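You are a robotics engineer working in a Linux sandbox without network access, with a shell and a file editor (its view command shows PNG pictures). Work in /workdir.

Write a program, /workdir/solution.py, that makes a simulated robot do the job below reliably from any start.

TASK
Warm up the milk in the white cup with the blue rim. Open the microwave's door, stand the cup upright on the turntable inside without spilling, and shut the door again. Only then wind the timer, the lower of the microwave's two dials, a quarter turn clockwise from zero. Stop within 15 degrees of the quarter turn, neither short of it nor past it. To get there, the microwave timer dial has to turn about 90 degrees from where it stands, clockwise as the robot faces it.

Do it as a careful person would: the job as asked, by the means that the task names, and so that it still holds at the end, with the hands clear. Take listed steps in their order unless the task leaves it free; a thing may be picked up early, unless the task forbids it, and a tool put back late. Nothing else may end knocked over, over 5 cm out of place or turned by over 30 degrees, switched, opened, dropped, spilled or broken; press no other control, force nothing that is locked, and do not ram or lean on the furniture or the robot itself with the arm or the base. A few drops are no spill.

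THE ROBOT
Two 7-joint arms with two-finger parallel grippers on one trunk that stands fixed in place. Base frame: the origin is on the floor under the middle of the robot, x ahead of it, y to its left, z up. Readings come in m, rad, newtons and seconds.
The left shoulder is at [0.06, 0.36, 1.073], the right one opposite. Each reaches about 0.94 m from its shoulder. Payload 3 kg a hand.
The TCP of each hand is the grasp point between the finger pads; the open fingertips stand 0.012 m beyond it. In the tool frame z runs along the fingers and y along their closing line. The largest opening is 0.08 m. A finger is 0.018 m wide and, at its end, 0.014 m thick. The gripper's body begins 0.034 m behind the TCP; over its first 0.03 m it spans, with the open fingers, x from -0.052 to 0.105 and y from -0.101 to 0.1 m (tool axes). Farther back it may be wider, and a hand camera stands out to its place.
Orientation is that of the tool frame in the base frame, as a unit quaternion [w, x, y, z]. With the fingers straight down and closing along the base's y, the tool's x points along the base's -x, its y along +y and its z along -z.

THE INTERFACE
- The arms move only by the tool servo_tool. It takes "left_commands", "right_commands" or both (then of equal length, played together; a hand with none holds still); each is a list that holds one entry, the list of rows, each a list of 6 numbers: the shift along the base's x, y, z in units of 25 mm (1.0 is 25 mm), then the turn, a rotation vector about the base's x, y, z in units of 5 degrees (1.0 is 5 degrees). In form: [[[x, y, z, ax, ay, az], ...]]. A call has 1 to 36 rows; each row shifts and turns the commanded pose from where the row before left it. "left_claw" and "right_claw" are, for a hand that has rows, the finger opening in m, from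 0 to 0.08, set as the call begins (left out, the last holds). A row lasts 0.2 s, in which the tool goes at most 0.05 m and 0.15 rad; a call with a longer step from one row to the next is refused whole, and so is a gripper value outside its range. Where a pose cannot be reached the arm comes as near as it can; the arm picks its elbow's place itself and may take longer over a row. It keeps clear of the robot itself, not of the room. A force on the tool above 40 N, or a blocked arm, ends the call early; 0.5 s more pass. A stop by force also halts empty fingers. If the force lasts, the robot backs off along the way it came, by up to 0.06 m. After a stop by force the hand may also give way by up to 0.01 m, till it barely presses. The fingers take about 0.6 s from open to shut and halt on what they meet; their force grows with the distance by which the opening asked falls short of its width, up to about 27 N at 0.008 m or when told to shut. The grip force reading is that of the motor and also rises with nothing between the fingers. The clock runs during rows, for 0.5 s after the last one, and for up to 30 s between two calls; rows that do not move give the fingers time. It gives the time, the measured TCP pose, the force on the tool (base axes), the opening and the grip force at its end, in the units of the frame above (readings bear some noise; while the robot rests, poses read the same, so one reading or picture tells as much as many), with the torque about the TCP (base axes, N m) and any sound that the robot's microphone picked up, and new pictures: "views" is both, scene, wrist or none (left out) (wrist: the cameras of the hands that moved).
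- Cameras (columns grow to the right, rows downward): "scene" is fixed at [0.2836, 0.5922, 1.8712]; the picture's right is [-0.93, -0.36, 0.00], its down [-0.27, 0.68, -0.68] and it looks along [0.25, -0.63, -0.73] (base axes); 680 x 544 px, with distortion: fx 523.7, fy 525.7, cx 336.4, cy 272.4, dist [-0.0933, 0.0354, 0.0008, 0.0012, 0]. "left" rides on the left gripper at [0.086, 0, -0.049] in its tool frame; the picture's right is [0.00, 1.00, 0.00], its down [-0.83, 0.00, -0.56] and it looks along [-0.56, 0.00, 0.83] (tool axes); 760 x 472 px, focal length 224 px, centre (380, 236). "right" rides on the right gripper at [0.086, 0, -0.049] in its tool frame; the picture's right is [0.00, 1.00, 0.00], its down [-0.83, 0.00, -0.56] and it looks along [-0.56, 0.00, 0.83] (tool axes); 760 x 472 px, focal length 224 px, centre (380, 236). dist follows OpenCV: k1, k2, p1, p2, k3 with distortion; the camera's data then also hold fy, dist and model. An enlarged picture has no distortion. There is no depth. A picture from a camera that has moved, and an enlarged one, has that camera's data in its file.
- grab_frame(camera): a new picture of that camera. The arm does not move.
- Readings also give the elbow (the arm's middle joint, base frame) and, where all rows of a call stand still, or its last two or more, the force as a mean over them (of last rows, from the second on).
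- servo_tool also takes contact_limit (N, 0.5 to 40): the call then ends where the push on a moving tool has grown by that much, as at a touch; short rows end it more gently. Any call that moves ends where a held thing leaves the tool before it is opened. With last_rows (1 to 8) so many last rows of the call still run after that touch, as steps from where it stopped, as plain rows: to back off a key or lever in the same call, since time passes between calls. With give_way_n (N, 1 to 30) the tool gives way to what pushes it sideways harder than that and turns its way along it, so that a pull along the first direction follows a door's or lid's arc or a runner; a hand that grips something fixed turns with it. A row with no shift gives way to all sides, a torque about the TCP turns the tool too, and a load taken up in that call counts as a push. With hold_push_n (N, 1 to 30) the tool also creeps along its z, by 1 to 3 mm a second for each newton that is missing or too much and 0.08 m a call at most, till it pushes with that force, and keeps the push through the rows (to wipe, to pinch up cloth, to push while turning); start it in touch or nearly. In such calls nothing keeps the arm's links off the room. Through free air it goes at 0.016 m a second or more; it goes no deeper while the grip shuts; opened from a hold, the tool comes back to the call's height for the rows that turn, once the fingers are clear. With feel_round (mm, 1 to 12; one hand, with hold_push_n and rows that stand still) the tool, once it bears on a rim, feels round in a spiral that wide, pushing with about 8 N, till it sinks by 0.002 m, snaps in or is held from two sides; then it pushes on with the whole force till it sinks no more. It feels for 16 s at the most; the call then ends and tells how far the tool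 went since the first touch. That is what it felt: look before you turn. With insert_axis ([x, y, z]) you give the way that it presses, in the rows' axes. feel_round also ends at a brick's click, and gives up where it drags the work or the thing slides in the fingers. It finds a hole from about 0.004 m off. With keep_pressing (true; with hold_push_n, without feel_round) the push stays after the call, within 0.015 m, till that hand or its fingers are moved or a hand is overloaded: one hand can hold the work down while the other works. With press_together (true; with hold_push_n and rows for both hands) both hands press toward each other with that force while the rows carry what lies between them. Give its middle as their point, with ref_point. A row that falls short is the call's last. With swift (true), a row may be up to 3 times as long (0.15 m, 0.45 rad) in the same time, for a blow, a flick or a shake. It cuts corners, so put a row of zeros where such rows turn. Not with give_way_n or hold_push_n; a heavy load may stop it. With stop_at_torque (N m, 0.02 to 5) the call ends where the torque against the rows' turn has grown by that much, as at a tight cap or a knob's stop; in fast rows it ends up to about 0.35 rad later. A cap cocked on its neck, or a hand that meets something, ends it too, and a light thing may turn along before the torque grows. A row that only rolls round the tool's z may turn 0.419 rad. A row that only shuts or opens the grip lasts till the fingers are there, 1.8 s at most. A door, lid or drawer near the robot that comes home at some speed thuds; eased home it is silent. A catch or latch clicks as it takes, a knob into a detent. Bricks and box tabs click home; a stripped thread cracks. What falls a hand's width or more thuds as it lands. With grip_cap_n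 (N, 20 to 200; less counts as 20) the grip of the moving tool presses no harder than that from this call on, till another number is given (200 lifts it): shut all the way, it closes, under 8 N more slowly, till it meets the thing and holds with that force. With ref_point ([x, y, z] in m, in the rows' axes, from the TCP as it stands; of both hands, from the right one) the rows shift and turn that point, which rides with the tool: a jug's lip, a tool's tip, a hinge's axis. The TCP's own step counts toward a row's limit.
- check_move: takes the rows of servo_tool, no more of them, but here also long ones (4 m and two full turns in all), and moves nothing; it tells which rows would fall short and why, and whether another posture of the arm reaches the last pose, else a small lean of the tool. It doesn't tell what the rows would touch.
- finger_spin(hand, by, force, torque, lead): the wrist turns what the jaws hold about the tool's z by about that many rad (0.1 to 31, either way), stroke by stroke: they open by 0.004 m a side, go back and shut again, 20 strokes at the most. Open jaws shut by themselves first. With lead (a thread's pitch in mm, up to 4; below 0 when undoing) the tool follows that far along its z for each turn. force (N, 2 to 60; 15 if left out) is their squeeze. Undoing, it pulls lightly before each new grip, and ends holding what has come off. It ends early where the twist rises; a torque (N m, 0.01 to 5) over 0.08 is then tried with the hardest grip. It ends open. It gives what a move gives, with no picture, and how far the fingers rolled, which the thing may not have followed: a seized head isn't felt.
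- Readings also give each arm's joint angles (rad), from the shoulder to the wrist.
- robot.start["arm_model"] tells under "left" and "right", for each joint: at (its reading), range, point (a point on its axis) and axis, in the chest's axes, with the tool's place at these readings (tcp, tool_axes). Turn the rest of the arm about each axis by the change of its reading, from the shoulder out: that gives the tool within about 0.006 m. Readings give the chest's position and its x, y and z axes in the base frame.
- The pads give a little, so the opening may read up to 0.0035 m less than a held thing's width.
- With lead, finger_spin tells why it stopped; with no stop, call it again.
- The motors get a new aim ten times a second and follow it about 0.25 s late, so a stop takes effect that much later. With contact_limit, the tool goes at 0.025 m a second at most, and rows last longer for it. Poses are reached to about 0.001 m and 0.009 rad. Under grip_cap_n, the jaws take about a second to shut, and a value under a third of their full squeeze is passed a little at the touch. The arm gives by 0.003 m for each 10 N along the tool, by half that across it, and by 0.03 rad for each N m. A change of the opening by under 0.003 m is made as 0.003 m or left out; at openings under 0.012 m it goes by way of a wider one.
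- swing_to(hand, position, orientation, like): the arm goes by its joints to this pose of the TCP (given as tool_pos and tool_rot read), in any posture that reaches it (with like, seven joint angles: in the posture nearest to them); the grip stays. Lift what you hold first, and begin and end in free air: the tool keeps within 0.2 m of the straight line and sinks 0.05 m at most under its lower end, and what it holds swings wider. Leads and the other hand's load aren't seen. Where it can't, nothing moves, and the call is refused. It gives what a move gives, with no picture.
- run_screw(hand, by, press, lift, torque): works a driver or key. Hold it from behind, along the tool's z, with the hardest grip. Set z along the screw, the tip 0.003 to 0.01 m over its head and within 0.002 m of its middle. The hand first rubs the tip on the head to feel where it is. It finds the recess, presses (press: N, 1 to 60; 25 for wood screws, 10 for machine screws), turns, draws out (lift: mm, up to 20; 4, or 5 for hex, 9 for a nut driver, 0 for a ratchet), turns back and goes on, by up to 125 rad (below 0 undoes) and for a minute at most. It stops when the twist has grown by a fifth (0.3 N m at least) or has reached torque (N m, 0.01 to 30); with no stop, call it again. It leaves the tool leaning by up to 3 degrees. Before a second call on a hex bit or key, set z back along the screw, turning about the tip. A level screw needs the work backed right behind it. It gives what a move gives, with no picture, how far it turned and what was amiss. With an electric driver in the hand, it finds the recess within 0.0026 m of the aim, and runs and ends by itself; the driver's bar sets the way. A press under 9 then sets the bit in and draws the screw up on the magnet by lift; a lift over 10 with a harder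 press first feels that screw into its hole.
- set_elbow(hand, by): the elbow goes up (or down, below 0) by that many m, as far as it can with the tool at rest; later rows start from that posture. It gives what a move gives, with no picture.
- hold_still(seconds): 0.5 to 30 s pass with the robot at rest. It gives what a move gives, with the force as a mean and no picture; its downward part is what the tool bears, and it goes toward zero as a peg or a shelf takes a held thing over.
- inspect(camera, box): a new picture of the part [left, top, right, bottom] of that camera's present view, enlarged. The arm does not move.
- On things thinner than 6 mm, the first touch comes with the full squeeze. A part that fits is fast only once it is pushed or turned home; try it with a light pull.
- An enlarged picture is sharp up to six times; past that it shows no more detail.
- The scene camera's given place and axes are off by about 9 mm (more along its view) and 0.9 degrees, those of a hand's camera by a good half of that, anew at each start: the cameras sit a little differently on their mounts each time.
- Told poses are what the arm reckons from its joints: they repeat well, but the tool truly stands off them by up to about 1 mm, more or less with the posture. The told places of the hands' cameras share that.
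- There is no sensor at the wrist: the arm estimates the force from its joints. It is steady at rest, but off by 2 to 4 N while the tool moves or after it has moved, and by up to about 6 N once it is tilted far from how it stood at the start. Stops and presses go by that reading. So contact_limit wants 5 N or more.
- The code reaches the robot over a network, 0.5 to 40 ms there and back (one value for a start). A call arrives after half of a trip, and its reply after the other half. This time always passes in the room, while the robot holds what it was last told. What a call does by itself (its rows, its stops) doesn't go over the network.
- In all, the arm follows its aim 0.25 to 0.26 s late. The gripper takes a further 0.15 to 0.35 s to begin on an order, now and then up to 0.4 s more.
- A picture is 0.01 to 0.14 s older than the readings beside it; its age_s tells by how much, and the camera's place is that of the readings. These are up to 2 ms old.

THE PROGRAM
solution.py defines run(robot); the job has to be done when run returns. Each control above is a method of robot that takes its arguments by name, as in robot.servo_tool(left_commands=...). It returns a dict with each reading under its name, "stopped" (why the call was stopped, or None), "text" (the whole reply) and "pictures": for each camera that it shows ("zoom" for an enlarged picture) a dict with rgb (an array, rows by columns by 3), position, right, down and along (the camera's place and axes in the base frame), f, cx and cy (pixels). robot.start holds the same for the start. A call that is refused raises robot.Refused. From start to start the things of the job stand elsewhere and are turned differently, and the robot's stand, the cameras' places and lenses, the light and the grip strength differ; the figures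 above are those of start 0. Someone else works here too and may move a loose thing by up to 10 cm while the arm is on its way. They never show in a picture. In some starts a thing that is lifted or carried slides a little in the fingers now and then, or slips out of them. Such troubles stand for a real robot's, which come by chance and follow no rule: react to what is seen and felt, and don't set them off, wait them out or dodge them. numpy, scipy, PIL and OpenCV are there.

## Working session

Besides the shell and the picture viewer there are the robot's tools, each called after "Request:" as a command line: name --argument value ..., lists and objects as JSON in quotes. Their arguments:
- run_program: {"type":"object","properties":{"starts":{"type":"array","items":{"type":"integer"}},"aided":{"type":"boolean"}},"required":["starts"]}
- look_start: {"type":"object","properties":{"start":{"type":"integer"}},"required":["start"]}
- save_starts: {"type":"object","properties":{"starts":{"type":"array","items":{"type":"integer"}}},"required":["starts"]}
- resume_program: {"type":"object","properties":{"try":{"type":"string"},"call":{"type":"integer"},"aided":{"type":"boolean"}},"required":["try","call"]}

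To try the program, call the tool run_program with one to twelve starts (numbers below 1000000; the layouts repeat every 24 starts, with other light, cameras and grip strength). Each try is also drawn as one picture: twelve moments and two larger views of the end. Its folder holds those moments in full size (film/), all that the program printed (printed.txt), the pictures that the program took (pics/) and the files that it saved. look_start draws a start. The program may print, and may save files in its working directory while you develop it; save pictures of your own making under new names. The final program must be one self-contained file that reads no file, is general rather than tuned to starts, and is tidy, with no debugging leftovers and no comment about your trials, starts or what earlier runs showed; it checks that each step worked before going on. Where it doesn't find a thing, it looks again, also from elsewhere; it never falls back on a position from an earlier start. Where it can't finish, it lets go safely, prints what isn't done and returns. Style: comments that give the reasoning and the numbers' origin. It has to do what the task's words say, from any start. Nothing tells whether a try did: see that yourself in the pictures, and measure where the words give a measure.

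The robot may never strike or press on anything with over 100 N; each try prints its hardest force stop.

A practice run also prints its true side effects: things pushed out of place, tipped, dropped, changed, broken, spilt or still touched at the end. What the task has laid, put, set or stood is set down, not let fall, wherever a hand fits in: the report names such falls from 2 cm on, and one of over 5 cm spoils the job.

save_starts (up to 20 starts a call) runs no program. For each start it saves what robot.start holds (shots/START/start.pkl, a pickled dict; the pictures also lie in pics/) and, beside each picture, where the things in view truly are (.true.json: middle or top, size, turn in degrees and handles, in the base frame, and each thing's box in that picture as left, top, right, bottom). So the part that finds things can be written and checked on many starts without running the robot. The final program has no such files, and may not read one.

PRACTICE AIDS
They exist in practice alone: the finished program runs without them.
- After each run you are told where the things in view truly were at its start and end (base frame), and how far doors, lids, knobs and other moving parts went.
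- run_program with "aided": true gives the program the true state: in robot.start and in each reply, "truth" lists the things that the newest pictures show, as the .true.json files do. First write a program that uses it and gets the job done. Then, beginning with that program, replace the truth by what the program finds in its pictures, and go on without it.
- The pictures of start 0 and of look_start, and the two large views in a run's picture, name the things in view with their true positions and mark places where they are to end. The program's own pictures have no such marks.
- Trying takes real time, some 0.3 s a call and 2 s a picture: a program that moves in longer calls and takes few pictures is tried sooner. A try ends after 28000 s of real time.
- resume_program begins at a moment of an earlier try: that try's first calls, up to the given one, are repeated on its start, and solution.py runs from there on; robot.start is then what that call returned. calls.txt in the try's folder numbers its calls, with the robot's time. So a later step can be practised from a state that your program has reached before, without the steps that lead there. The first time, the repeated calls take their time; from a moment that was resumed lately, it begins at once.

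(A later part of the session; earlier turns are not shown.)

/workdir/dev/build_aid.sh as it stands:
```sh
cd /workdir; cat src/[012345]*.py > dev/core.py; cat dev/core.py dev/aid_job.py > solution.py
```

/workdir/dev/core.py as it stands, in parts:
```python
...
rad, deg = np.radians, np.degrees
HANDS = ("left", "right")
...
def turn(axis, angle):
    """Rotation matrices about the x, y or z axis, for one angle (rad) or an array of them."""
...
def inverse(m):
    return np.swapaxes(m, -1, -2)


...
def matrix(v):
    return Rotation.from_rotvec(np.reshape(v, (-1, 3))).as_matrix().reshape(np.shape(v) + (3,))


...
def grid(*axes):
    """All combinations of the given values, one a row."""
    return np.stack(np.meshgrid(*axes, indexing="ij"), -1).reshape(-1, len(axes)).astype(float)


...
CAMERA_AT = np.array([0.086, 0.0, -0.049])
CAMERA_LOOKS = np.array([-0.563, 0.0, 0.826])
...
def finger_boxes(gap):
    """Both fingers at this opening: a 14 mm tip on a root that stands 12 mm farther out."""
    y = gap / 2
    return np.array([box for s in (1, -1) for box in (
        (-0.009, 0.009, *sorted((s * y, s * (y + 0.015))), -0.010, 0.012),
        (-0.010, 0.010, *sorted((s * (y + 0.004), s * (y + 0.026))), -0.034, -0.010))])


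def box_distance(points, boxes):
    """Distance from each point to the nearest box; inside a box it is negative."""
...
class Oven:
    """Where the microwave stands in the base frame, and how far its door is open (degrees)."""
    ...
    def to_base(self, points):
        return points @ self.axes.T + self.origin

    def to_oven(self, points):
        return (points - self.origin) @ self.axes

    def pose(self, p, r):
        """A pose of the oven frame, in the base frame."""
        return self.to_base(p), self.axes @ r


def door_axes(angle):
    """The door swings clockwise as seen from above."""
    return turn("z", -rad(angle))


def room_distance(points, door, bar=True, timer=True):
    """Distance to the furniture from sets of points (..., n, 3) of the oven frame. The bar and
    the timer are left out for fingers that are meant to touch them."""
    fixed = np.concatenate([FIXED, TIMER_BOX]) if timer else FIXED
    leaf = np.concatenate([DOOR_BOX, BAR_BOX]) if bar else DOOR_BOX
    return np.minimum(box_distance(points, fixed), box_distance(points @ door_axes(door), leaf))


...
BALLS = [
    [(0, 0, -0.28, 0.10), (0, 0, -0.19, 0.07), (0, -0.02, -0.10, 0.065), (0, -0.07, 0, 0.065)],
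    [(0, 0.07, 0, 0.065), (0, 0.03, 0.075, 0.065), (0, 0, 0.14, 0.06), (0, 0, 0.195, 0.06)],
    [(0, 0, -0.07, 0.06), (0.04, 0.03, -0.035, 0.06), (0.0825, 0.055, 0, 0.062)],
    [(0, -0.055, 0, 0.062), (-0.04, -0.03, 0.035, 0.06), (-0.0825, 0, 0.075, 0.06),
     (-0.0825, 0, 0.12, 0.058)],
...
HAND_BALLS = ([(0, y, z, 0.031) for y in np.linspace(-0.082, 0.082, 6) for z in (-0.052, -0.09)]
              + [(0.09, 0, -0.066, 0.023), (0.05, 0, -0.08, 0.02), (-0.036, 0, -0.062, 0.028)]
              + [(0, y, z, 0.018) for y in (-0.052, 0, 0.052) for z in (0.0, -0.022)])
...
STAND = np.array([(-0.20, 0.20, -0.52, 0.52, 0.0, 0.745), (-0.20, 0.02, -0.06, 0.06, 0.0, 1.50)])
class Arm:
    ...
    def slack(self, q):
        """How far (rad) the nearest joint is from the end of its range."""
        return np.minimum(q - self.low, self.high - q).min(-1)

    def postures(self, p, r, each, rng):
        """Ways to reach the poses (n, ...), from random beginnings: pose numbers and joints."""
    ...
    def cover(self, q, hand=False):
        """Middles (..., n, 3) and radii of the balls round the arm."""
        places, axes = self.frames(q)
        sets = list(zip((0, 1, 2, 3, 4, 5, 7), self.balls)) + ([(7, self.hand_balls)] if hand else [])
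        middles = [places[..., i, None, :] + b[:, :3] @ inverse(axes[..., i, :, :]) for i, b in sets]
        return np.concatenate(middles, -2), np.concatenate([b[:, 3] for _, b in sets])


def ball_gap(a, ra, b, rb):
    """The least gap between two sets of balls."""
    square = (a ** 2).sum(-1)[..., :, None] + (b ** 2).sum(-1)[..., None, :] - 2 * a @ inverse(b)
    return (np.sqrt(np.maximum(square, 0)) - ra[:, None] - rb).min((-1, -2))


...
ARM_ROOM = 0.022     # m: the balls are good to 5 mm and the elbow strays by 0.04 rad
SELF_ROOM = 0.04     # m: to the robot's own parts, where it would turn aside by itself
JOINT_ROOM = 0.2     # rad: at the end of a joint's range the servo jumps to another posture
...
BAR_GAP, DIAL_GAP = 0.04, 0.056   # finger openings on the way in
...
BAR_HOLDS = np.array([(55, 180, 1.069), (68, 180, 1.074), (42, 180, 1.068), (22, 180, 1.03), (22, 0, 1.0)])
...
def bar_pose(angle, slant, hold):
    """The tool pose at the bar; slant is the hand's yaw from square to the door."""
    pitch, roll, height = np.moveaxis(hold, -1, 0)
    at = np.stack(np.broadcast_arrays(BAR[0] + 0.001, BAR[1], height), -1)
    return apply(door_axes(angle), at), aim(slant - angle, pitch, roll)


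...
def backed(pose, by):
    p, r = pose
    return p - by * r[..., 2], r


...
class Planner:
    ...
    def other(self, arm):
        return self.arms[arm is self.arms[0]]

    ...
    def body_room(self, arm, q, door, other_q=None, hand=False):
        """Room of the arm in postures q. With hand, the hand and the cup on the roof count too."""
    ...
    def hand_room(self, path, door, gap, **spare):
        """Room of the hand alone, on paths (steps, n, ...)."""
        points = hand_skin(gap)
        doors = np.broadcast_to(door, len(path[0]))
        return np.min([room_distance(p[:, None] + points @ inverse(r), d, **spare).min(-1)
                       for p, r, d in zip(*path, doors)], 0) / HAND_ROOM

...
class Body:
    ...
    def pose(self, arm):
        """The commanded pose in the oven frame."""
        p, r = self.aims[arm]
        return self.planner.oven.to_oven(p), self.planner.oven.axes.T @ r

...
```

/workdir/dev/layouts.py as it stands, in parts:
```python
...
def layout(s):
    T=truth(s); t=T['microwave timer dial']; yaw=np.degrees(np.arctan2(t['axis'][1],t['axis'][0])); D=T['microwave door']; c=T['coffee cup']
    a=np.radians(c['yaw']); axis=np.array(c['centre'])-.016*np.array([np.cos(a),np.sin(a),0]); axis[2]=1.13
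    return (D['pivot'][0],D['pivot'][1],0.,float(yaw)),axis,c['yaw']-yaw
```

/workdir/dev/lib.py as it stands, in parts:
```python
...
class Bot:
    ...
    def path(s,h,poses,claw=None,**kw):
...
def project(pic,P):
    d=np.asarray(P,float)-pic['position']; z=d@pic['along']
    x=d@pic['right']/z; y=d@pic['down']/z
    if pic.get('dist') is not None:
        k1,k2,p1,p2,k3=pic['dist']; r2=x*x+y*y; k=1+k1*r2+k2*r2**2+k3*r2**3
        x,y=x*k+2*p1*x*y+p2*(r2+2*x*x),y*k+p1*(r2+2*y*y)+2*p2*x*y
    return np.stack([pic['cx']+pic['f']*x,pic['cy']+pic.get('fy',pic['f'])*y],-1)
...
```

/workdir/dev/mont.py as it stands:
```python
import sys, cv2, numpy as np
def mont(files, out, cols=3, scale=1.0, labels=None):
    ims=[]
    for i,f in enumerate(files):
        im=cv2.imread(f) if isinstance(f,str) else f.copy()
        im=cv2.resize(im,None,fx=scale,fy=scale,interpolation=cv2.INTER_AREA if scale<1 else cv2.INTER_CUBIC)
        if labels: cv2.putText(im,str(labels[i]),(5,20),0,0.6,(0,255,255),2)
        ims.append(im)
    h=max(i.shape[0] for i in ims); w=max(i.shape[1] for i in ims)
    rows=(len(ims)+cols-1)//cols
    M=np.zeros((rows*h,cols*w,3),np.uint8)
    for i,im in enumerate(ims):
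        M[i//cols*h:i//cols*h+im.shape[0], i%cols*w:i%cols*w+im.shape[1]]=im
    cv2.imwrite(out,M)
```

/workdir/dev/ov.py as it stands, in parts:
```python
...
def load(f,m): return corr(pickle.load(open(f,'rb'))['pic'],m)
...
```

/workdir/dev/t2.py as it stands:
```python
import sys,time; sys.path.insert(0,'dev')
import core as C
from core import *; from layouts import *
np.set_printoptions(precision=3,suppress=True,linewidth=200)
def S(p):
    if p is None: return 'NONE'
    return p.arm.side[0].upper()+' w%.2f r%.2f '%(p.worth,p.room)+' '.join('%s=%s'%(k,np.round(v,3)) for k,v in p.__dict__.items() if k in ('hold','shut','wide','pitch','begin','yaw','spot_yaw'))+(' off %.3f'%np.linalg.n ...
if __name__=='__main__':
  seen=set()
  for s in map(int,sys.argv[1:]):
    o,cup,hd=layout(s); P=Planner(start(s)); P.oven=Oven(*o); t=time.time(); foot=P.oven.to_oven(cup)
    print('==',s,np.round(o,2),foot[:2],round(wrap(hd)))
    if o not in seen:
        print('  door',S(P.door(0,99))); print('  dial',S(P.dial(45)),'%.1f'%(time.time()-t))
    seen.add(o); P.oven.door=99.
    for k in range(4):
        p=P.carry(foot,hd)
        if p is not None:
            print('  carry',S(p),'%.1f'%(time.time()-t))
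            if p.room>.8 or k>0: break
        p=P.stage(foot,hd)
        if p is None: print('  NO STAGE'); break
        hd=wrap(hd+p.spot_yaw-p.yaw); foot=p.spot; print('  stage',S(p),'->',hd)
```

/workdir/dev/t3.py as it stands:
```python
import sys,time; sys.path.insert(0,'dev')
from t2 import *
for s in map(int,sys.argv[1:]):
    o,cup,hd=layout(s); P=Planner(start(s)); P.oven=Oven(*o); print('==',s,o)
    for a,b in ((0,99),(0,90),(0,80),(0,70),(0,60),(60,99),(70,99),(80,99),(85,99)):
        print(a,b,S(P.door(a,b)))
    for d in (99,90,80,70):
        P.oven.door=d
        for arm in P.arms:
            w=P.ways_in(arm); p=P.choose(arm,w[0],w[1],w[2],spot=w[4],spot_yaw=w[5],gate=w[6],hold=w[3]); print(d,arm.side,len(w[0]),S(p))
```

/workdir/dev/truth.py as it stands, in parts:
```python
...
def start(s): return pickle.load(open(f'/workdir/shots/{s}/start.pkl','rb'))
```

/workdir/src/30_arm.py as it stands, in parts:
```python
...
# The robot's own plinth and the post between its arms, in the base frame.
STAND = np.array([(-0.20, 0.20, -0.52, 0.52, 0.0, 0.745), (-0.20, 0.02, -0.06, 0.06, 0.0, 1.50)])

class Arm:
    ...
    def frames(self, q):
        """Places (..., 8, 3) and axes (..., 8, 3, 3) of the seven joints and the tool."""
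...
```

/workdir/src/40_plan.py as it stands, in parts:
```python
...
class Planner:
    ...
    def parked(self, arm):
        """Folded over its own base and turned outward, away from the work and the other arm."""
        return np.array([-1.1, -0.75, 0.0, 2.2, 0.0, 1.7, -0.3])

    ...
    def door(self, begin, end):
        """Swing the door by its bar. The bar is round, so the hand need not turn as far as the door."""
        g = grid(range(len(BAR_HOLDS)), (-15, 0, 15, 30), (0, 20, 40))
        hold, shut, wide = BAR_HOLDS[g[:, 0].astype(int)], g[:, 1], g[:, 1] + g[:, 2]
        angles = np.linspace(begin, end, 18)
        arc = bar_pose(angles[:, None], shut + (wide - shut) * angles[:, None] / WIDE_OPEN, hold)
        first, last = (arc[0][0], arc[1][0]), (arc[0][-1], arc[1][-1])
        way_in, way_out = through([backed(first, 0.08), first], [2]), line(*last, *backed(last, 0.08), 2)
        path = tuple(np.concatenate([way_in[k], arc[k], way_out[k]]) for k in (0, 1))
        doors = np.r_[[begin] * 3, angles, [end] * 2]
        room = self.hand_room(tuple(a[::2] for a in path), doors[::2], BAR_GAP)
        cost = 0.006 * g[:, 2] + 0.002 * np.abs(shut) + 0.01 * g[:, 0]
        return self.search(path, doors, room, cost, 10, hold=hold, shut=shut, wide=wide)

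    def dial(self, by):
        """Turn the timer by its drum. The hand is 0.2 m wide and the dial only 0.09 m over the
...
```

```bash
cd /workdir; cat > dev/t4.py <<'EOF'
import sys,time; sys.path.insert(0,'dev')
from t2 import *
s=15
o,cup,hd=layout(s); P=Planner(start(s)); P.oven=Oven(*o)
for hold in list(BAR_HOLDS)+[np.array(h) for h in ((42,0,1.06),(55,0,1.07),(5,0,1.0),(5,180,1.03))]:
  for sl in (-30,-15,0,15,30,45,60,75):
    p,r=bar_pose(np.array([99.]),np.array([sl]),hold[None])
    hr=P.hand_room((p[None],r[None]),99.,BAR_GAP)[0]
    out=[]
    for arm in P.arms:
        i,q=arm.postures(*P.oven.pose(p,r),200,P.rng)
        out.append('%s n=%d %.2f'%(arm.side,len(q),P.body_room(arm,q,99.).max() if len(q) else -9))
    print(hold,sl,'hand %.2f'%hr,out)
EOF
python dev/t4.py
```

```text
[ 55.    180.      1.069] -30 hand -1.26 ['left n=1 -1.31', 'right n=54 0.65']
[ 55.    180.      1.069] -15 hand 1.20 ['left n=0 -9.00', 'right n=50 0.51']
[ 55.    180.      1.069] 0 hand 1.75 ['left n=0 -9.00', 'right n=53 -0.01']
[ 55.    180.      1.069] 15 hand 1.20 ['left n=0 -9.00', 'right n=47 -1.55']
[ 55.    180.      1.069] 30 hand 0.52 ['left n=0 -9.00', 'right n=45 0.05']
[ 55.    180.      1.069] 45 hand -0.24 ['left n=0 -9.00', 'right n=76 0.32']
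[ 55.    180.      1.069] 60 hand -0.51 ['left n=0 -9.00', 'right n=78 0.25']
[ 55.    180.      1.069] 75 hand -1.01 ['left n=2 0.30', 'right n=75 0.43']
[ 68.    180.      1.074] -30 hand -1.28 ['left n=48 0.58', 'right n=46 1.05']
[ 68.    180.      1.074] -15 hand 0.77 ['left n=14 0.39', 'right n=48 0.64']
[ 68.    180.      1.074] 0 hand 1.12 ['left n=0 -9.00', 'right n=41 0.17']
[ 68.    180.      1.074] 15 hand 0.95 ['left n=0 -9.00', 'right n=39 -0.04']
[ 68.    180.      1.074] 30 hand 0.61 ['left n=0 -9.00', 'right n=80 0.22']
[ 68.    180.      1.074] 45 hand -0.12 ['left n=0 -9.00', 'right n=69 0.73']
[ 68.    180.      1.074] 60 hand -0.70 ['left n=10 0.57', 'right n=89 0.93']
[ 68.    180.      1.074] 75 hand -1.11 ['left n=53 0.75', 'right n=86 0.67']
[ 42.    180.      1.068] -30 hand -0.33 ['left n=0 -9.00', 'right n=58 0.19']
[ 42.    180.      1.068] -15 hand 1.18 ['left n=0 -9.00', 'right n=58 0.49']
[ 42.    180.      1.068] 0 hand 1.75 ['left n=1 0.29', 'right n=49 -0.07']
[ 42.    180.      1.068] 15 hand 1.18 ['left n=2 0.56', 'right n=42 -2.08']
[ 42.    180.      1.068] 30 hand 0.48 ['left n=5 0.50', 'right n=37 -1.17']
[ 42.    180.      1.068] 45 hand -0.30 ['left n=0 -9.00', 'right n=45 -0.50']
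[ 42.    180.      1.068] 60 hand -0.38 ['left n=0 -9.00', 'right n=60 -0.16']
[ 42.    180.      1.068] 75 hand -0.91 ['left n=0 -9.00', 'right n=69 0.23']
[ 22.   180.     1.03] -30 hand 0.51 ['left n=0 -9.00', 'right n=0 -9.00']
[ 22.   180.     1.03] -15 hand 1.20 ['left n=0 -9.00', 'right n=31 -1.84']
[ 22.   180.     1.03] 0 hand 1.75 ['left n=0 -9.00', 'right n=30 -2.25']
[ 22.   180.     1.03] 15 hand 1.20 ['left n=0 -9.00', 'right n=32 -2.41']
[ 22.   180.     1.03] 30 hand 0.51 ['left n=0 -9.00', 'right n=28 -2.66']
[ 22.   180.     1.03] 45 hand -0.26 ['left n=0 -9.00', 'right n=23 -2.61']
[ 22.   180.     1.03] 60 hand -0.43 ['left n=7 0.07', 'right n=26 -2.42']
[ 22.   180.     1.03] 75 hand -0.75 ['left n=0 -9.00', 'right n=32 -0.23']
[22.  0.  1.] -30 hand 0.51 ['left n=2 0.08', 'right n=0 -9.00']
[22.  0.  1.] -15 hand 1.20 ['left n=0 -9.00', 'right n=119 -1.80']
[22.  0.  1.] 0 hand 1.75 ['left n=0 -9.00', 'right n=111 -2.01']
[22.  0.  1.] 15 hand 1.20 ['left n=0 -9.00', 'right n=99 -2.47']
[22.  0.  1.] 30 hand 0.51 ['left n=0 -9.00', 'right n=100 -1.97']
[22.  0.  1.] 45 hand -0.26 ['left n=0 -9.00', 'right n=101 -1.03']
[22.  0.  1.] 60 hand -0.43 ['left n=2 -0.13', 'right n=71 -0.39']
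[22.  0.  1.] 75 hand -0.75 ['left n=0 -9.00', 'right n=75 -0.03']
[42.    0.    1.06] -30 hand -0.33 ['left n=0 -9.00', 'right n=127 0.08']
[42.    0.    1.06] -15 hand 1.18 ['left n=0 -9.00', 'right n=123 0.40']
[42.    0.    1.06] 0 hand 1.53 ['left n=7 0.51', 'right n=127 -0.09']
[42.    0.    1.06] 15 hand 1.18 ['left n=9 0.49', 'right n=111 -0.33']
[42.    0.    1.06] 30 hand 0.48 ['left n=5 0.56', 'right n=110 -0.28']
[42.    0.    1.06] 45 hand -0.30 ['left n=1 0.26', 'right n=91 -0.54']
[42.    0.    1.06] 60 hand -0.38 ['left n=0 -9.00', 'right n=93 -0.16']
[42.    0.    1.06] 75 hand -0.91 ['left n=1 0.05', 'right n=75 0.13']
[55.    0.    1.07] -30 hand -1.26 ['left n=3 -1.19', 'right n=114 0.67']
[55.    0.    1.07] -15 hand 1.20 ['left n=0 -9.00', 'right n=119 0.86']
[55.    0.    1.07] 0 hand 1.75 ['left n=0 -9.00', 'right n=107 0.47']
[55.    0.    1.07] 15 hand 1.20 ['left n=0 -9.00', 'right n=111 0.29']
[55.    0.    1.07] 30 hand 0.52 ['left n=0 -9.00', 'right n=105 0.57']
[55.    0.    1.07] 45 hand -0.24 ['left n=0 -9.00', 'right n=108 0.32']
[55.    0.    1.07] 60 hand -0.51 ['left n=0 -9.00', 'right n=78 0.24']
[55.    0.    1.07] 75 hand -1.01 ['left n=15 0.48', 'right n=78 0.43']
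[5. 0. 1.] -30 hand 0.62 ['left n=1 -0.04', 'right n=0 -9.00']
[5. 0. 1.] -15 hand 1.25 ['left n=2 -0.61', 'right n=0 -9.00']
[5. 0. 1.] 0 hand 1.75 ['left n=0 -9.00', 'right n=95 -2.01']
[5. 0. 1.] 15 hand 1.25 ['left n=0 -9.00', 'right n=92 -1.67']
[5. 0. 1.] 30 hand 0.62 ['left n=0 -9.00', 'right n=85 -0.85']
[5. 0. 1.] 45 hand -0.11 ['left n=0 -9.00', 'right n=75 -0.25']
[5. 0. 1.] 60 hand -0.71 ['left n=0 -9.00', 'right n=68 0.00']
[5. 0. 1.] 75 hand -0.63 ['left n=0 -9.00', 'right n=69 0.23']
[  5.   180.     1.03] -30 hand 0.62 ['left n=0 -9.00', 'right n=0 -9.00']
[  5.   180.     1.03] -15 hand 1.25 ['left n=0 -9.00', 'right n=0 -9.00']
[  5.   180.     1.03] 0 hand 1.75 ['left n=0 -9.00', 'right n=28 -2.37']
[  5.   180.     1.03] 15 hand 1.25 ['left n=0 -9.00', 'right n=29 -2.37']
[  5.   180.     1.03] 30 hand 0.62 ['left n=0 -9.00', 'right n=13 -2.42']
[  5.   180.     1.03] 45 hand -0.11 ['left n=0 -9.00', 'right n=13 -2.61']
[  5.   180.     1.03] 60 hand -0.71 ['left n=0 -9.00', 'right n=8 -0.54']
[  5.   180.     1.03] 75 hand -0.63 ['left n=0 -9.00', 'right n=16 -2.11']
```

```bash
cd /workdir; python - <<'EOF'
import sys; sys.path.insert(0,'dev')
from lib import *; import glob
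from mont import mont
ims=[]
for f in ['runs/008_start0/26_bar.pkl']+sorted(glob.glob('runs/010_start4[0147]/*_bar.pkl'))[1::4][:3]:
    p=pickle.load(open(f,'rb'))['pic']; im=p['rgb'][:,:,::-1].copy()
    for x in (0.,-.1,-.2):
        P=np.array([(x,0,z) for z in np.linspace(.74,1.8,30)]); P=P[(P-p['position'])@p['along']>.05]
        if len(P)>1: cv2.polylines(im,[project(p,P).astype(np.int32)],False,(0,255,255) if x==0 else (255,0,255),1)
    P=np.array([(.2,y,.745) for y in np.linspace(-.52,.52,30)]); P=P[(P-p['position'])@p['along']>.05]
    if len(P)>1: cv2.polylines(im,[project(p,P).astype(np.int32)],False,(0,255,0),1)
    ims.append(im)
mont(ims,'dev/m1.png',2)
EOF
```

```text
(no output)
```

View /workdir/dev/m1.png

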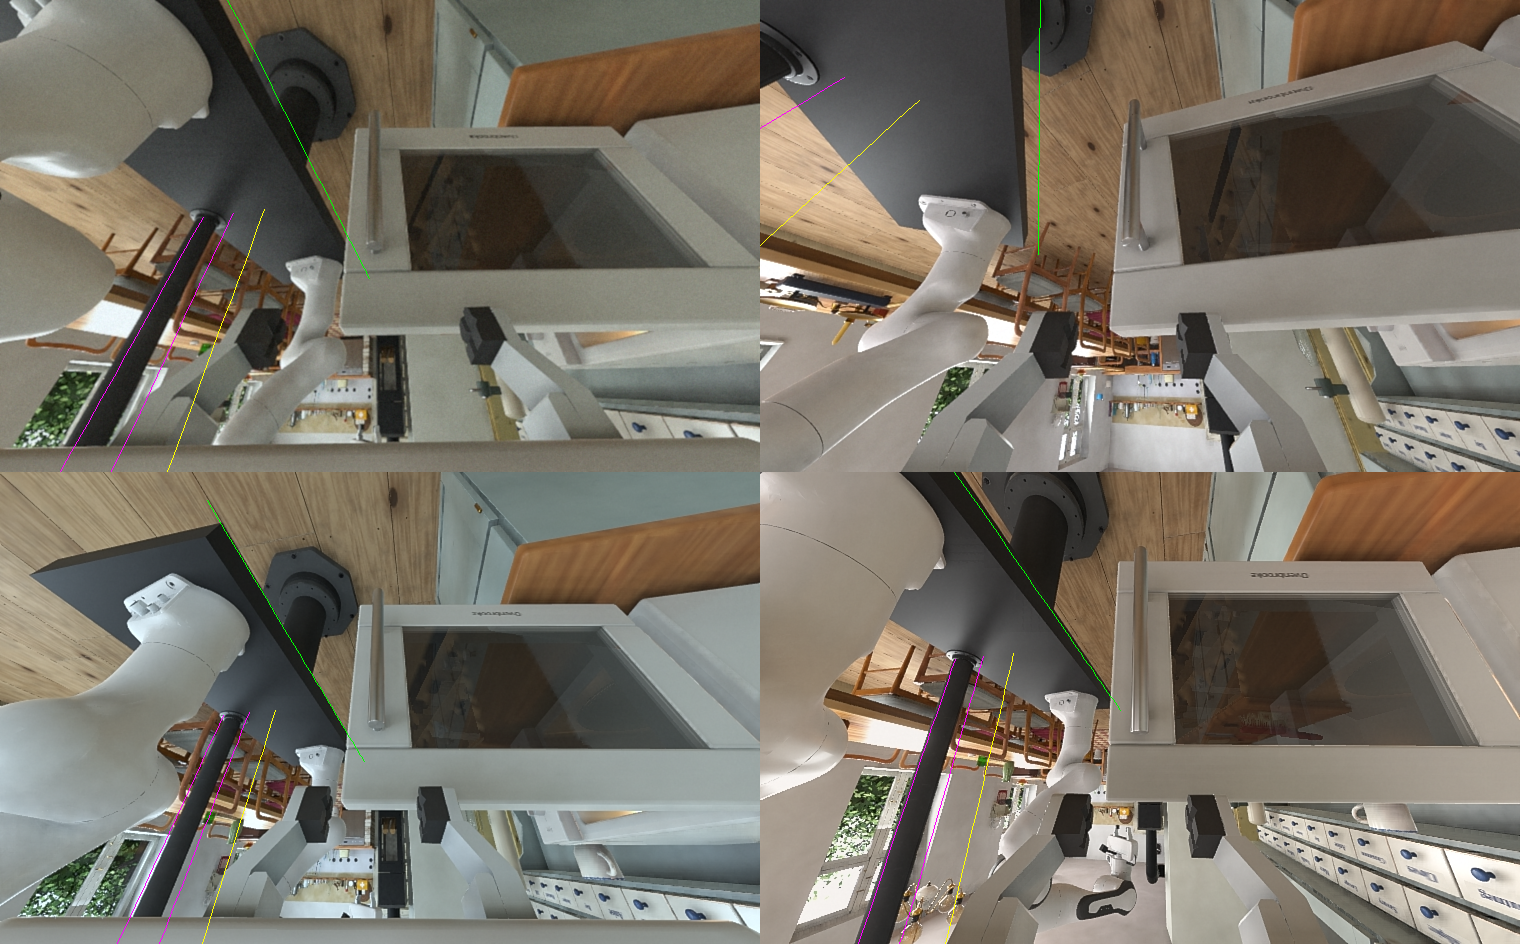

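```bash
cd /workdir; sed -i 's/(-0.20, 0.02, -0.06, 0.06, 0.0, 1.50)/(-0.21, -0.14, -0.035, 0.035, 0.0, 2.0)/' src/30_arm.py
sed -i 's/np.array(\[-1.1, -0.75, 0.0, 2.2, 0.0, 1.7, -0.3\])/np.array([-1.2, -0.35, 0.0, 2.0, 0.0, 1.7, -0.3])/' src/40_plan.py
sed -i 's/^BAR_HOLDS = .*/BAR_HOLDS = np.array([(55, 180, 1.069), (68, 180, 1.074), (42, 180, 1.068), (55, 0, 1.070), (22, 180, 1.03),\n                      (22, 0, 1.0)])/' src/40_plan.py
sed -i 's/g = grid(range(len(BAR_HOLDS)), (-15, 0, 15, 30), (0, 20, 40))/g = grid(range(len(BAR_HOLDS)), (-15, 0, 15, 30), (-15, 0, 20, 40))/; s/cost = 0.006 \* g\[:, 2\]/cost = 0.004 * np.abs(g[:, 2])/' src/40_plan.py
sh dev/build_aid.sh; python dev/t3.py 15 | head -12; python - <<'EOF'
import sys; sys.path.insert(0,'dev')
from t2 import *
P=Planner(start(15)); 
for a in P.arms: print(a.frames(P.parked(a))[0])
seen=set()
for s in range(24):
    o,cup,hd=layout(s)
    if o in seen: continue
    seen.add(o); P=Planner(start(s)); P.oven=Oven(*o); print(s,o,S(P.door(0,99)),'|',S(P.door(99,0)),'|',S(P.dial(47)))
EOF
```

```text
== 15 (0.547, 0.361, 0.0, 45.0)
0 99 NONE
0 90 L w0.55 r0.58 hold=[ 68.    180.      1.074] shut=-15.0 wide=-15.0
0 80 L w1.06 r1.12 hold=[ 68.    180.      1.074] shut=0.0 wide=0.0
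0 70 R w1.10 r1.54 hold=[55.    0.    1.07] shut=0.0 wide=0.0
0 60 R w1.15 r1.75 hold=[ 55.    180.      1.069] shut=0.0 wide=0.0
60 99 NONE
70 99 NONE
80 99 L w0.30 r0.36 hold=[ 68.    180.      1.074] shut=-15.0 wide=-15.0
85 99 L w0.32 r0.37 hold=[ 68.    180.      1.074] shut=-15.0 wide=-15.0
99 left 120 L w0.75 r0.99 spot_yaw=10.0 hold=[26.     0.     0.043  0.008] off 0.045
99 right 0 NONE
[[0.06  0.36  1.073]
 [0.06  0.36  1.073]
 [0.021 0.259 1.37 ]
 [0.049 0.331 1.398]
 [0.19  0.694 1.45 ]
 [0.19  0.694 1.45 ]
 [0.221 0.774 1.432]
 [0.205 0.734 1.229]]
[[ 0.06  -0.36   1.073]
 [ 0.06  -0.36   1.073]
 [ 0.021 -0.259  1.37 ]
 [ 0.049 -0.331  1.398]
 [ 0.19  -0.694  1.45 ]
 [ 0.19  -0.694  1.45 ]
 [ 0.221 -0.775  1.432]
 [ 0.205 -0.735  1.229]]
0 (0.692, 0.218, 0.0, 0.0) L w1.05 r1.10 hold=[ 55.    180.      1.069] shut=-15.0 wide=-15.0 | L w1.08 r1.12 hold=[ 68.    180.      1.074] shut=0.0 wide=0.0 | L w1.11 r1.40 pitch=0.0 begin=-23.5
1 (0.618, 0.219, 0.0, 45.0) R w1.06 r1.50 hold=[55.    0.    1.07] shut=0.0 wide=0.0 | R w1.05 r1.33 hold=[55.    0.    1.07] shut=0.0 wide=0.0 | R w1.12 r1.40 pitch=0.0 begin=-23.5
2 (0.692, 0.418, 0.0, 0.0) L w1.02 r1.05 hold=[ 68.    180.      1.074] shut=0.0 wide=0.0 | L w1.08 r1.12 hold=[ 68.    180.      1.074] shut=0.0 wide=0.0 | L w1.12 r1.40 pitch=0.0 begin=-23.5
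3 (0.792, -0.082, 0.0, 0.0) R w1.05 r1.54 hold=[55.    0.    1.07] shut=0.0 wide=0.0 | R w1.06 r1.25 hold=[55.    0.    1.07] shut=0.0 wide=0.0 | R w0.65 r0.68 pitch=0.0 begin=-23.5
5 (0.692, 0.318, 0.0, 0.0) L w1.08 r1.04 hold=[ 68.    180.      1.074] shut=0.0 wide=0.0 | L w1.08 r1.12 hold=[ 68.    180.      1.074] shut=0.0 wide=0.0 | R w1.12 r1.40 pitch=0.0 begin=-23.5
7 (0.742, 0.368, 0.0, 0.0) L w1.09 r1.12 hold=[ 68.    180.      1.074] shut=0.0 wide=0.0 | L w1.09 r1.12 hold=[ 68.    180.      1.074] shut=0.0 wide=0.0 | R w1.12 r1.40 pitch=0.0 begin=-23.5
9 (0.692, 0.118, 0.0, 0.0) L w1.06 r1.12 hold=[ 68.    180.      1.074] shut=0.0 wide=0.0 | L w1.08 r1.12 hold=[ 68.    180.      1.074] shut=0.0 wide=0.0 | L w1.10 r1.40 pitch=0.0 begin=-23.5
11 (0.792, 0.518, 0.0, 0.0) L w1.09 r1.12 hold=[ 68.    180.      1.074] shut=0.0 wide=0.0 | L w1.09 r1.50 hold=[ 42.    180.      1.068] shut=0.0 wide=0.0 | R w1.11 r1.40 pitch=0.0 begin=-23.5
13 (0.692, 0.168, 0.0, 0.0) L w1.07 r1.12 hold=[ 68.    180.      1.074] shut=0.0 wide=0.0 | L w1.09 r1.09 hold=[ 55.    180.      1.069] shut=0.0 wide=0.0 | L w1.10 r1.40 pitch=0.0 begin=-23.5
15 (0.547, 0.361, 0.0, 45.0) NONE | NONE | R w1.11 r1.40 pitch=0.0 begin=-23.5
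16 (0.618, 0.361, 0.0, 45.0) L w0.79 r0.76 hold=[ 68.    180.      1.074] shut=0.0 wide=0.0 | L w0.78 r0.77 hold=[ 68.    180.      1.074] shut=-15.0 wide=-15.0 | R w1.08 r1.07 pitch=0.0 begin=-23.5
20 (0.742, 0.268, 0.0, 0.0) L w1.07 r1.26 hold=[ 55.    180.      1.069] shut=0.0 wide=0.0 | L w1.09 r1.33 hold=[ 42.    180.      1.068] shut=0.0 wide=0.0 | L w1.11 r1.40 pitch=0.0 begin=-23.5
22 (0.742, 0.168, 0.0, 0.0) L w1.09 r1.38 hold=[ 55.    180.      1.069] shut=0.0 wide=0.0 | L w1.09 r1.44 hold=[ 55.    180.      1.069] shut=0.0 wide=0.0 | L w1.10 r1.40 pitch=0.0 begin=-23.5
```

```bash
cd /workdir; cat > dev/t4.py <<'EOF'
import sys,time; sys.path.insert(0,'dev')
from t2 import *
def parts(P,arm,q,door):
    m,r=arm.cover(q,True); n=len(r)-len(HAND_BALLS); o=P.other(arm); base,fore=4,sum(map(len,BALLS[:4]))+3
    return np.stack([arm.slack(q)/JOINT_ROOM,(room_distance(P.oven.to_oven(m[...,:n,:]),door)-r[:n]).min(-1)/ARM_ROOM,
      ball_gap(m,r,*o.cover(P.parked(o),True))/SELF_ROOM,ball_gap(m[...,fore:,:],r[fore:],m[...,:base+3,:],r[:base+3])/SELF_ROOM,(box_distance(m[...,base:,:],STAND)-r[base:]).min(-1)/SELF_ROOM],-1)
if __name__=='__main__':
  s=15
  o,cup,hd=layout(s); P=Planner(start(s)); P.oven=Oven(*o)
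  for hold in BAR_HOLDS[[0,1,3]]:
   for sl in (-22,-15,0,15,30):
    for back in (0,.08):
      p,r=backed(bar_pose(np.array([99.]),np.array([sl]),hold[None]),back)
      hr=P.hand_room((p[None],r[None]),99.,BAR_GAP)[0]
      out=[]
      for arm in P.arms:
        i,q=arm.postures(*P.oven.pose(p,r),200,P.rng)
        if len(q): c=parts(P,arm,q,99.); k=c.min(1).argmax(); out.append('%s %s q=%s'%(arm.side[0],c[k].round(1),q[k].round(1)))
      print(hold[:2],sl,back,'hand %.2f'%hr,*out)
EOF
python dev/t4.py | sed -e 's/  */ /g'
```

```text
[ 55. 180.] -22 0 hand 0.35 r [1.6 2.7 0.7 8.6 6.6] q=[-2.5 -1.3 -1.4 1.2 -1.4 2.5 -3.1]
[ 55. 180.] -22 0.08 hand 6.54 l [0.6 5.6 8.8 1. 0.8] q=[-0.6 -1.5 0.3 2.9 0.9 1.8 -1.7]
[ 55. 180.] -15 0 hand 1.20 r [1.6 2.7 0.5 8.5 6.2] q=[ 0.6 1. 1.4 1.3 -1.1 2.2 -3.3]
[ 55. 180.] -15 0.08 hand 6.52 l [0.5 5.5 8.9 1. 0.6] q=[-0.6 -1.6 0.3 2.9 0.9 1.8 -1.6] r [ 0.3 4.5 -1.3 9.9 3.1] q=[-1.7 -1.6 0. 0.7 2.4 2.7 2. ]
[ 55. 180.] 0 0 hand 1.75 r [ 0.3 1.3 -0. 8.1 6. ] q=[ 0.7 1.7 2.2 1.4 -2.1 2.7 -3.6]
[ 55. 180.] 0 0.08 hand 6.53 r [ 0.9 6.4 -1.8 9.9 1. ] q=[-1.1 -1.5 1. 1.1 1.1 2.2 1.5]
[ 55. 180.] 15 0 hand 1.20 r [ 0.9 2.7 -0.3 8.4 1.8] q=[-0.9 -0.6 2.1 1.7 -0.1 1.4 1.9]
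[ 55. 180.] 15 0.08 hand 6.52 r [ 0.4 6.4 -1.6 8.8 2.4] q=[ 2. 0.5 -0.7 1.4 -0.2 1.6 2. ]
[ 55. 180.] 30 0 hand 0.52 r [0.4 2.7 0. 7.4 4.1] q=[ 1.6 0.2 -0.2 1.8 -0.6 1.3 2. ]
[ 55. 180.] 30 0.08 hand 6.34 r [ 3.1 6.1 -1.9 9.2 -1.3] q=[-0.6 -1.1 1.4 1.6 0.5 1.5 1.3]
[ 68. 180.] -22 0 hand -0.67 l [0.5 2.5 8.1 1.1 0.5] q=[ 2.6 1.6 -2.5 2.9 1. 1.8 -1.6] r [1.4 2.5 0.9 8.3 6.2] q=[ 0.5 0.6 1.1 1.5 -0.6 1.7 -3.4]
[ 68. 180.] -22 0.08 hand 5.25 l [1.3 5.7 9. 1.7 1.3] q=[-0.5 -1.4 0.4 2.8 0.8 1.8 -1.6] r [1.9 4.8 0.3 8.8 6.6] q=[-2.5 -1.3 -1.1 1. -1.6 2.5 -3.2]
[ 68. 180.] -15 0 hand 0.77 l [0.4 2.6 8.1 1.3 0.7] q=[-0.5 -1.6 0.6 3. 1.1 1.8 -1.5] r [1.2 2.6 0.6 8.1 6.2] q=[ 0.4 0.7 1.2 1.5 -0.8 1.8 -3.4]
[ 68. 180.] -15 0.08 hand 5.81 l [1.2 5.7 8.9 1.8 1.2] q=[-0.5 -1.5 0.4 2.8 0.8 1.8 -1.5] r [1.8 5.5 0.3 8.7 6.2] q=[ 0.6 1.3 1.9 1.1 -1.5 2.4 -3.3]
[ 68. 180.] 0 0 hand 1.12 r [0.9 2.7 0.2 7.7 6.6] q=[-2.7 -1.5 -1.1 1.5 -1.7 2.4 -3.4]
[ 68. 180.] 0 0.08 hand 6.97 l [0.9 6. 9.1 1.6 2.5] q=[-0.3 -1.5 0.4 2.9 0.7 1.6 -1.1] r [ 0.4 3.3 -0.3 8.4 6.2] q=[ 0.7 1.5 2.3 1.3 -2. 2.6 -3.6]
[ 68. 180.] 15 0 hand 0.95 r [1.1 2.6 0.1 8.4 2.5] q=[ 2.2 0.4 -1.1 1.7 0. 1.3 1.9]
[ 68. 180.] 15 0.08 hand 5.98 l [0.7 5.9 9.2 1.3 3.9] q=[-0.1 -1.6 0.4 2.9 0.6 1.5 -0.7] r [ 0.4 5.9 -0.8 8.7 3.6] q=[ 1.8 0.3 -0.5 1.5 -0.2 1.5 2. ]
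[ 68. 180.] 30 0 hand 0.61 r [2.5 2.4 0.3 8.1 2.4] q=[-0.7 -0.5 1.9 1.8 0.1 1.2 1.6]
[ 68. 180.] 30 0.08 hand 4.84 l [0.8 4.5 9.4 1.6 6.6] q=[ 1.4 -1.5 -0.3 2.9 -0.6 1.5 0.9] r [ 1.9 5.7 -0.7 8.4 3.2] q=[ 2.3 0.3 -1.1 1.7 -0.1 1.4 1.7]
[55. 0.] -22 0 hand 0.35 r [1.4 2.5 0.8 8.6 6.2] q=[ 0.6 1.4 2. 1.2 -1.6 2.6 -0. ]
[55. 0.] -22 0.08 hand 6.65 l [0.7 5.6 8.8 1. 0.8] q=[-0.6 -1.5 0.3 2.9 0.9 1.8 1.4]
[55. 0.] -15 0 hand 1.20 r [1.8 2.8 0.6 8.4 6.2] q=[ 0.6 1.4 1.8 1.2 -1.5 2.5 -0.1]
[55. 0.] -15 0.08 hand 6.63 l [0.5 5.5 8.9 1. 0.6] q=[-0.6 -1.6 0.3 2.9 0.9 1.8 1.6] r [ 0.6 4.4 -1.3 9.9 3.2] q=[-1.7 -1.6 -0. 0.7 2.5 2.7 -1.1]
[55. 0.] 0 0 hand 1.75 r [1.2 2.8 0.7 8. 6.6] q=[-2.6 -1.3 -1.4 1.4 -1.5 2.4 -0.3]
[55. 0.] 0 0.08 hand 6.63 r [ 2.5 5.2 -1.2 8.8 6.3] q=[-2.4 -1.2 -1.4 1. -1.6 2.5 -0.5]
[55. 0.] 15 0 hand 1.20 r [6.9 2.8 0.3 7.9 4.5] q=[ 1.2 0.3 0.3 1.6 -0.6 1.5 -0.9]
[55. 0.] 15 0.08 hand 6.63 r [ 6.3 6.4 -1.2 8.5 4.4] q=[ 1.1 0.4 0.5 1.4 -0.7 1.8 -0.9]
[55. 0.] 30 0 hand 0.52 r [4.8 2.8 0. 7. 5.5] q=[ 0.3 0.8 1.4 1.7 -1.2 1.8 -0.8]
[55. 0.] 30 0.08 hand 6.35 r [ 7.1 6.1 -1.9 7.9 3.7] q=[ 1.1 0.3 0.4 1.6 -0.7 1.6 -1.1]
```

```bash
cd /workdir; cat > src/60_sight.py <<'EOF'
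# ---------------------------------------------------------------------------------------------
# Seeing the microwave. Its door's window is a dark rectangle in a white frame.
# ---------------------------------------------------------------------------------------------
WINDOW_X, WINDOW_Y, WINDOW_Z = 0.001, (-0.292, -0.051), (0.926, 1.088)
FRAME_SIZE, FOCAL = np.array([760, 472]), 223.6
CAMERA_AXES = np.stack([(0, 1, 0), np.cross(CAMERA_LOOKS, (0, 1, 0)), CAMERA_LOOKS], 1)


class Shot:
    """A hand camera's picture. A mount is that camera's error: turn and shift in its own axes."""

    def __init__(self, picture, gap, mount):
        self.mount = mount
        self.rgb = picture["rgb"].astype(np.float32)
        self.grey = self.rgb.mean(2)
        self.eye = np.asarray(picture["position"], float)
        self.axes = Rotation.from_matrix(np.stack([picture[k] for k in ("right", "down", "along")], 1)).as_matrix()
        self.f, self.centre = picture["f"], np.array([picture["cx"], picture["cy"]])
        # The fingers hide part of the picture; they are drawn 4 mm fatter for the mount's error.
        self.open = np.ones(self.grey.shape, np.float32)
        for box in finger_boxes(gap).reshape(-1, 3, 2) + (-0.004, 0.004):
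            corners = (grid(*box) - CAMERA_AT) @ CAMERA_AXES
            cv2.fillConvexPoly(self.open, cv2.convexHull(self.flatten(corners).astype(np.int32)), 0)

    def flatten(self, local):
        return self.centre + self.f * local[..., :2] / np.maximum(local[..., 2:], 1e-3)

    def local(self, points, mount=None):
        mount = self.mount if mount is None else mount
        return ((points - self.eye) @ self.axes - mount[3:]) @ matrix(mount[:3])

    def project(self, points, mount=None):
        """Where points of the base frame show in the picture."""
        return self.flatten(self.local(points, mount))

    def place(self):
        return self.eye + self.axes @ self.mount[3:]

    def at(self, image, pixels):
        """An image's values between its pixels, whose middles lie at the halves; 0 outside."""
        flat = np.clip(pixels.reshape(-1, 1, 2) - 0.5, -9, 9999).astype(np.float32)
        values = [cv2.remap(image, part, None, cv2.INTER_LINEAR) for part in np.split(flat, range(30000, len(flat), 30000))]
        return np.concatenate(values).reshape(pixels.shape[:-1])

    def sees(self, pixels):
        return self.at(self.open, pixels) > 0.999


def window_edges(each):
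    """Points along the window's four edges, and the directions along them and out to the frame."""
    (y0, y1), (z0, z1) = WINDOW_Y, WINDOW_Z
    corners = np.array([(WINDOW_X, y0, z0), (WINDOW_X, y1, z0), (WINDOW_X, y1, z1), (WINDOW_X, y0, z1)])
    sides = np.roll(corners, -1, 0) - corners
    points = (corners[:, None] + np.linspace(0.08, 0.92, each)[:, None] * sides[:, None]).reshape(-1, 3)
    along = np.repeat(sides / np.linalg.norm(sides, axis=1, keepdims=True), each, 0)
    return points, along, np.cross(along, (1, 0, 0))


def window_score(shots, origins, axes):
    """How well doors with these origins (n, 3) and axes (n, 3, 3) fit the pictures: the frame is
    bright and colourless all round, and the glass a step inside it much darker."""
    edge, _, out = window_edges(5)
    pairs = origins[:, None, None] + np.stack([edge + 0.018 * out, edge - 0.025 * out]) @ inverse(axes)[:, None]
    score = np.zeros(len(origins))
    for shot in shots:
        pixels = shot.project(pairs)
        frame = shot.at(np.log(shot.rgb.min(2) + 20), pixels[:, 0])
        glass = shot.at(np.log(shot.grey + 20), pixels[:, 1])
        facing = ((origins - shot.eye) * axes[..., 0]).sum(-1) > 0.03
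        score += facing * (shot.sees(pixels).all(1) * (np.clip(frame - glass, 0, 0.6) / 0.6 - 0.4)).mean(1)
    return score


def guess_ovens(shots):
    """The likeliest places of the microwave, from a search of all that the arms could reach."""
    def scores(g):
        return np.concatenate([window_score(shots, np.c_[part[:, :2], 0 * part[:, 0]], turn("z", rad(part[:, 2])))
                               for part in np.array_split(g, len(g) // 20000 + 1)])

    g = grid(np.arange(0.3, 1.05, 0.015), np.arange(-0.6, 0.9, 0.02), np.arange(-70, 71, 5))
    score, guesses = scores(g), []
    for _ in range(3):
        top = g[score.argmax()]
        score[(np.abs(g - top) < (0.05, 0.06, 12)).all(1)] = -9
        near = top + grid(*[np.linspace(-1, 1, 9)] * 3) * (0.02, 0.025, 5)
        fine = scores(near)
        guesses.append(near[fine > fine.max() - 0.03].mean(0))
    return [Oven(x, y, 0.0, yaw) for x, y, yaw in guesses]


def find_edges(shot, oven, reach):
    """Look across the window's edges, reach (m) to either side, for the step from dark to bright.
    Gives the door's points that were found, their pixels and the edges' normals there."""
    def pixels(points):
        return shot.project(oven.to_base(points @ door_axes(oven.door).T))

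    points, along, out = window_edges(20)
    middle = pixels(points)
    tangent, outward = pixels(points + 1e-3 * along) - middle, pixels(points + 1e-3 * out) - middle
    tangent /= np.linalg.norm(tangent, axis=1, keepdims=True) + 1e-9
    normal = tangent[:, ::-1] * (1, -1)
    scale = (outward * normal).sum(1)                 # pixels for each millimetre
    normal *= np.sign(scale)[:, None]
    limit = np.clip(1000 * reach * np.abs(scale), 3, 40)
    offsets = np.arange(-42, 42.1, 0.5)
    lines = middle[:, None] + offsets[:, None] * normal[:, None]
    profile = sum(shot.at(shot.grey, lines + k * tangent[:, None]) for k in (-2, -1, 0, 1, 2)) / 5
    slope = cv2.GaussianBlur(np.gradient(profile, axis=1), (11, 1), 1.5)
    slope[(np.abs(offsets) > limit[:, None]) | ~shot.sees(lines + 2 * normal[:, None])
          | ~shot.sees(lines - 2 * normal[:, None])] = 0
    k, rows = slope.argmax(1).clip(6, len(offsets) - 7), np.arange(len(points))
    a, b, c = (slope[rows, k + j] for j in (-1, 0, 1))
    found = middle + (offsets[k] + 0.25 * (a - c) / np.minimum(a - 2 * b + c, -1e-6))[:, None] * normal
    good = (np.minimum(a, c) > 0) & (profile[rows, k + 6] > 1.35 * profile[rows, k - 6] + 5)
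    return points[good], found[good], normal[good]


def edge_errors(shot, oven, edges, mount=None):
    """How far the found edges lie from the model's, in pixels of an unenlarged picture."""
    points, found, normal = edges
    pixels = shot.project(oven.to_base(points @ door_axes(oven.door).T), mount)
    return ((pixels - found) * normal).sum(1) * FOCAL / shot.f


def fit_oven(shots, oven, mounts, reaches):
    """Fit the shut microwave's place and both cameras' mounts to all pictures together.
    Gives the fitted oven and, for each picture, the share of the window's edge that fits."""
    def errors(v):
        trial = Oven(*v[:4])
        seen = [edge_errors(shot, trial, e, v[4:].reshape(2, 6)[int(shot.mount is mounts[1])]) for shot, e in zip(shots, edges)]
        # Edges are good to 0.3 px; the robot's description gives the spread of the mounts.
        return np.concatenate([np.concatenate(seen) / 0.3, [v[2] / 0.0005], v[4:] / np.tile([0.005] * 3 + [0.003] * 3, 2)])

    for reach in reaches:
        edges = [find_edges(shot, oven, reach) for shot in shots]
        v = least_squares(errors, np.r_[oven.origin, oven.yaw, mounts[0], mounts[1]], loss="cauchy",
                          f_scale=reach * 700, x_scale=np.r_[[1.0] * 3, 100, [1.0] * 12], max_nfev=15).x
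        oven, mounts[0][:], mounts[1][:] = Oven(*v[:4]), v[4:10], v[10:]
    return oven, np.array([(np.abs(edge_errors(shot, oven, e)) < 0.7).sum() / 80 for shot, e in zip(shots, edges)])
EOF
cat > dev/build_aid.sh <<'EOF'
cd /workdir; cat src/[0123456]*.py > dev/core.py; cat dev/core.py dev/aid_job.py > solution.py
EOF
sh dev/build_aid.sh
cat > dev/v1.py <<'EOF'
import sys,time,glob,pickle; sys.path.insert(0,'dev')
from core import *; from layouts import *
np.set_printoptions(precision=3,suppress=True,linewidth=200)
for s in range(28):
    S=start(s); o=layout(s)[0]; mounts=[np.zeros(6),np.zeros(6)]; t=time.time()
    shots=[Shot(S['pictures'][h],.08,m) for h,m in zip(HANDS,mounts)]
    G=guess_ovens(shots); t1=time.time()-t
    sc=[window_score(shots,g.origin[None],g.axes[None])[0] for g in G]
    f,sh=fit_oven(shots,G[0],mounts,(.02,.008,.003))
    print(s,np.round(sc,2),'coarse',np.r_[(G[0].origin[:2]-o[:2])*1000,G[0].yaw-o[3]].round(1),'fine',np.r_[(f.origin-o[:3])*1000,f.yaw-o[3]].round(1),sh,'%.1f %.1f'%(t1,time.time()-t))
EOF
python dev/v1.py
```

```text
0 [1.2  0.66 0.91] coarse [ 3.5 -7.4  0.7] fine [-7.9 -2.3 -0.  -0.4] [1.    0.988] 1.2 1.3
1 [1.14 0.93 0.58] coarse [ 2.6 -2.  -1.9] fine [-9.7 -4.3 -0.1 -1. ] [1.    0.887] 1.1 1.3
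2 [1.18 0.62 0.61] coarse [-1.2  5.1 -0.4] fine [ -7.4 -21.2  -0.2  -0.4] [1.  0.9] 1.1 1.3
3 [1.02 0.8  0.87] coarse [-1.3 11.2 -1.1] fine [-4.7 11.7 -0.1 -0.3] [0.65 1.  ] 1.1 1.2
4 [1.2  0.51 0.75] coarse [-0.2  7.9  0.1] fine [-7.7  4.4 -0.1 -0.1] [1. 1.] 1.0 1.2
5 [1.09 1.06 0.45] coarse [-2.   8.3  1.7] fine [-14.9   2.9   0.2   0.1] [1.    0.838] 1.0 1.2
6 [0.84 0.54 0.71] coarse [-11.   17.4   1.8] fine [-9.4  8.6 -0.1 -0. ] [0.6 0.7] 1.0 1.2
7 [0.98 0.9  0.25] coarse [-7.   4.2  0.9] fine [-7.9  9.7 -0.   0.3] [1.  0.8] 1.1 1.3
8 [1.06 0.64 0.65] coarse [-2.  11.1  0.1] fine [-9.5  7.9 -0.   0.3] [1. 1.] 1.0 1.2
9 [1.06 0.74 0.55] coarse [-11.3   7.4   0.4] fine [-8.5  7.7 -0.1 -0.4] [0.938 1.   ] 1.2 1.4
10 [1.14 0.83 0.64] coarse [-5.1  5.9  0.3] fine [-11.5   6.9  -0.2   0.6] [0.975 0.887] 1.1 1.2
11 [1.02 0.91 0.85] coarse [-5.3 -4.6  0.3] fine [-10.3   1.5   0.   -0. ] [1.    0.713] 1.0 1.2
12 [1.11 0.77 0.71] coarse [ 5.5  5.1 -0.3] fine [-9.4 -4.1  0.   0. ] [1.   0.85] 1.0 1.2
13 [1.2  0.75 0.46] coarse [-3.8  3.4 -0.1] fine [-7.   6.5 -0.1 -0.1] [1.    0.988] 1.0 1.2
14 [1.14 0.9  0.77] coarse [1.4 2.  0.6] fine [-10.9   6.4   0.   -0.2] [1.    0.925] 1.0 1.2
15 [1.11 0.76 0.59] coarse [-21.4   5.3   0.2] fine [-10.5  -0.4  -0.2   0.2] [1.    0.875] 1.0 1.2
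16 [0.93 0.56 0.43] coarse [-8.5  4.1 -0.1] fine [-10.5   0.2  -0.1  -0.1] [0.85  0.762] 1.1 1.2
17 [1.14 0.87 0.74] coarse [-6.  -2.7 -0.1] fine [-9.7  1.5 -0.1  0. ] [1.    0.988] 1.1 1.2
18 [1.2  0.59 0.84] coarse [6.4 9.  0.1] fine [-4.3  7.9 -0.   0.1] [1. 1.] 1.0 1.2
19 [1.09 0.85 0.59] coarse [-3.4  3.1  0.4] fine [-6.7  5.4 -0.  -0.1] [1.   0.85] 1.0 1.1
20 [1.18 0.69 0.81] coarse [ 4.7  2.4 -0.4] fine [-3.7 -0.9 -0.  -0.6] [1.    0.988] 1.0 1.2
21 [1.06 1.05 0.41] coarse [13.   8.6 -3.1] fine [-1.5  3.7 -0.1 -0.1] [0.938 1.   ] 1.0 1.1
22 [1.02 0.85 0.78] coarse [ 5.7 10.2  0.3] fine [-5.   5.8  0.   0.1] [0.963 0.85 ] 1.0 1.2
23 [1.13 0.56 0.84] coarse [-5.3  6.2  0.8] fine [-13.4   5.8  -0.1   0.3] [0.938 1.   ] 1.0 1.2
24 [1.2  0.64 0.51] coarse [-6.1 -3.1  1.6] fine [-10.2   3.4   0.2   0.2] [1.    0.988] 1.0 1.2
25 [1.14 0.61 0.53] coarse [-7.3  1.9  0.5] fine [-9.7  0.3 -0.2  0.1] [1.    0.938] 1.0 1.1
26 [1.08 0.82 0.44] coarse [-7.  2.  1.] fine [-12.    3.7  -0.    0.1] [1.    0.812] 1.0 1.2
27 [0.95 0.8  0.74] coarse [-11.   -4.2   0.2] fine [-12.2   5.1  -0.1  -0.3] [0.65 0.9 ] 1.0 1.1
```

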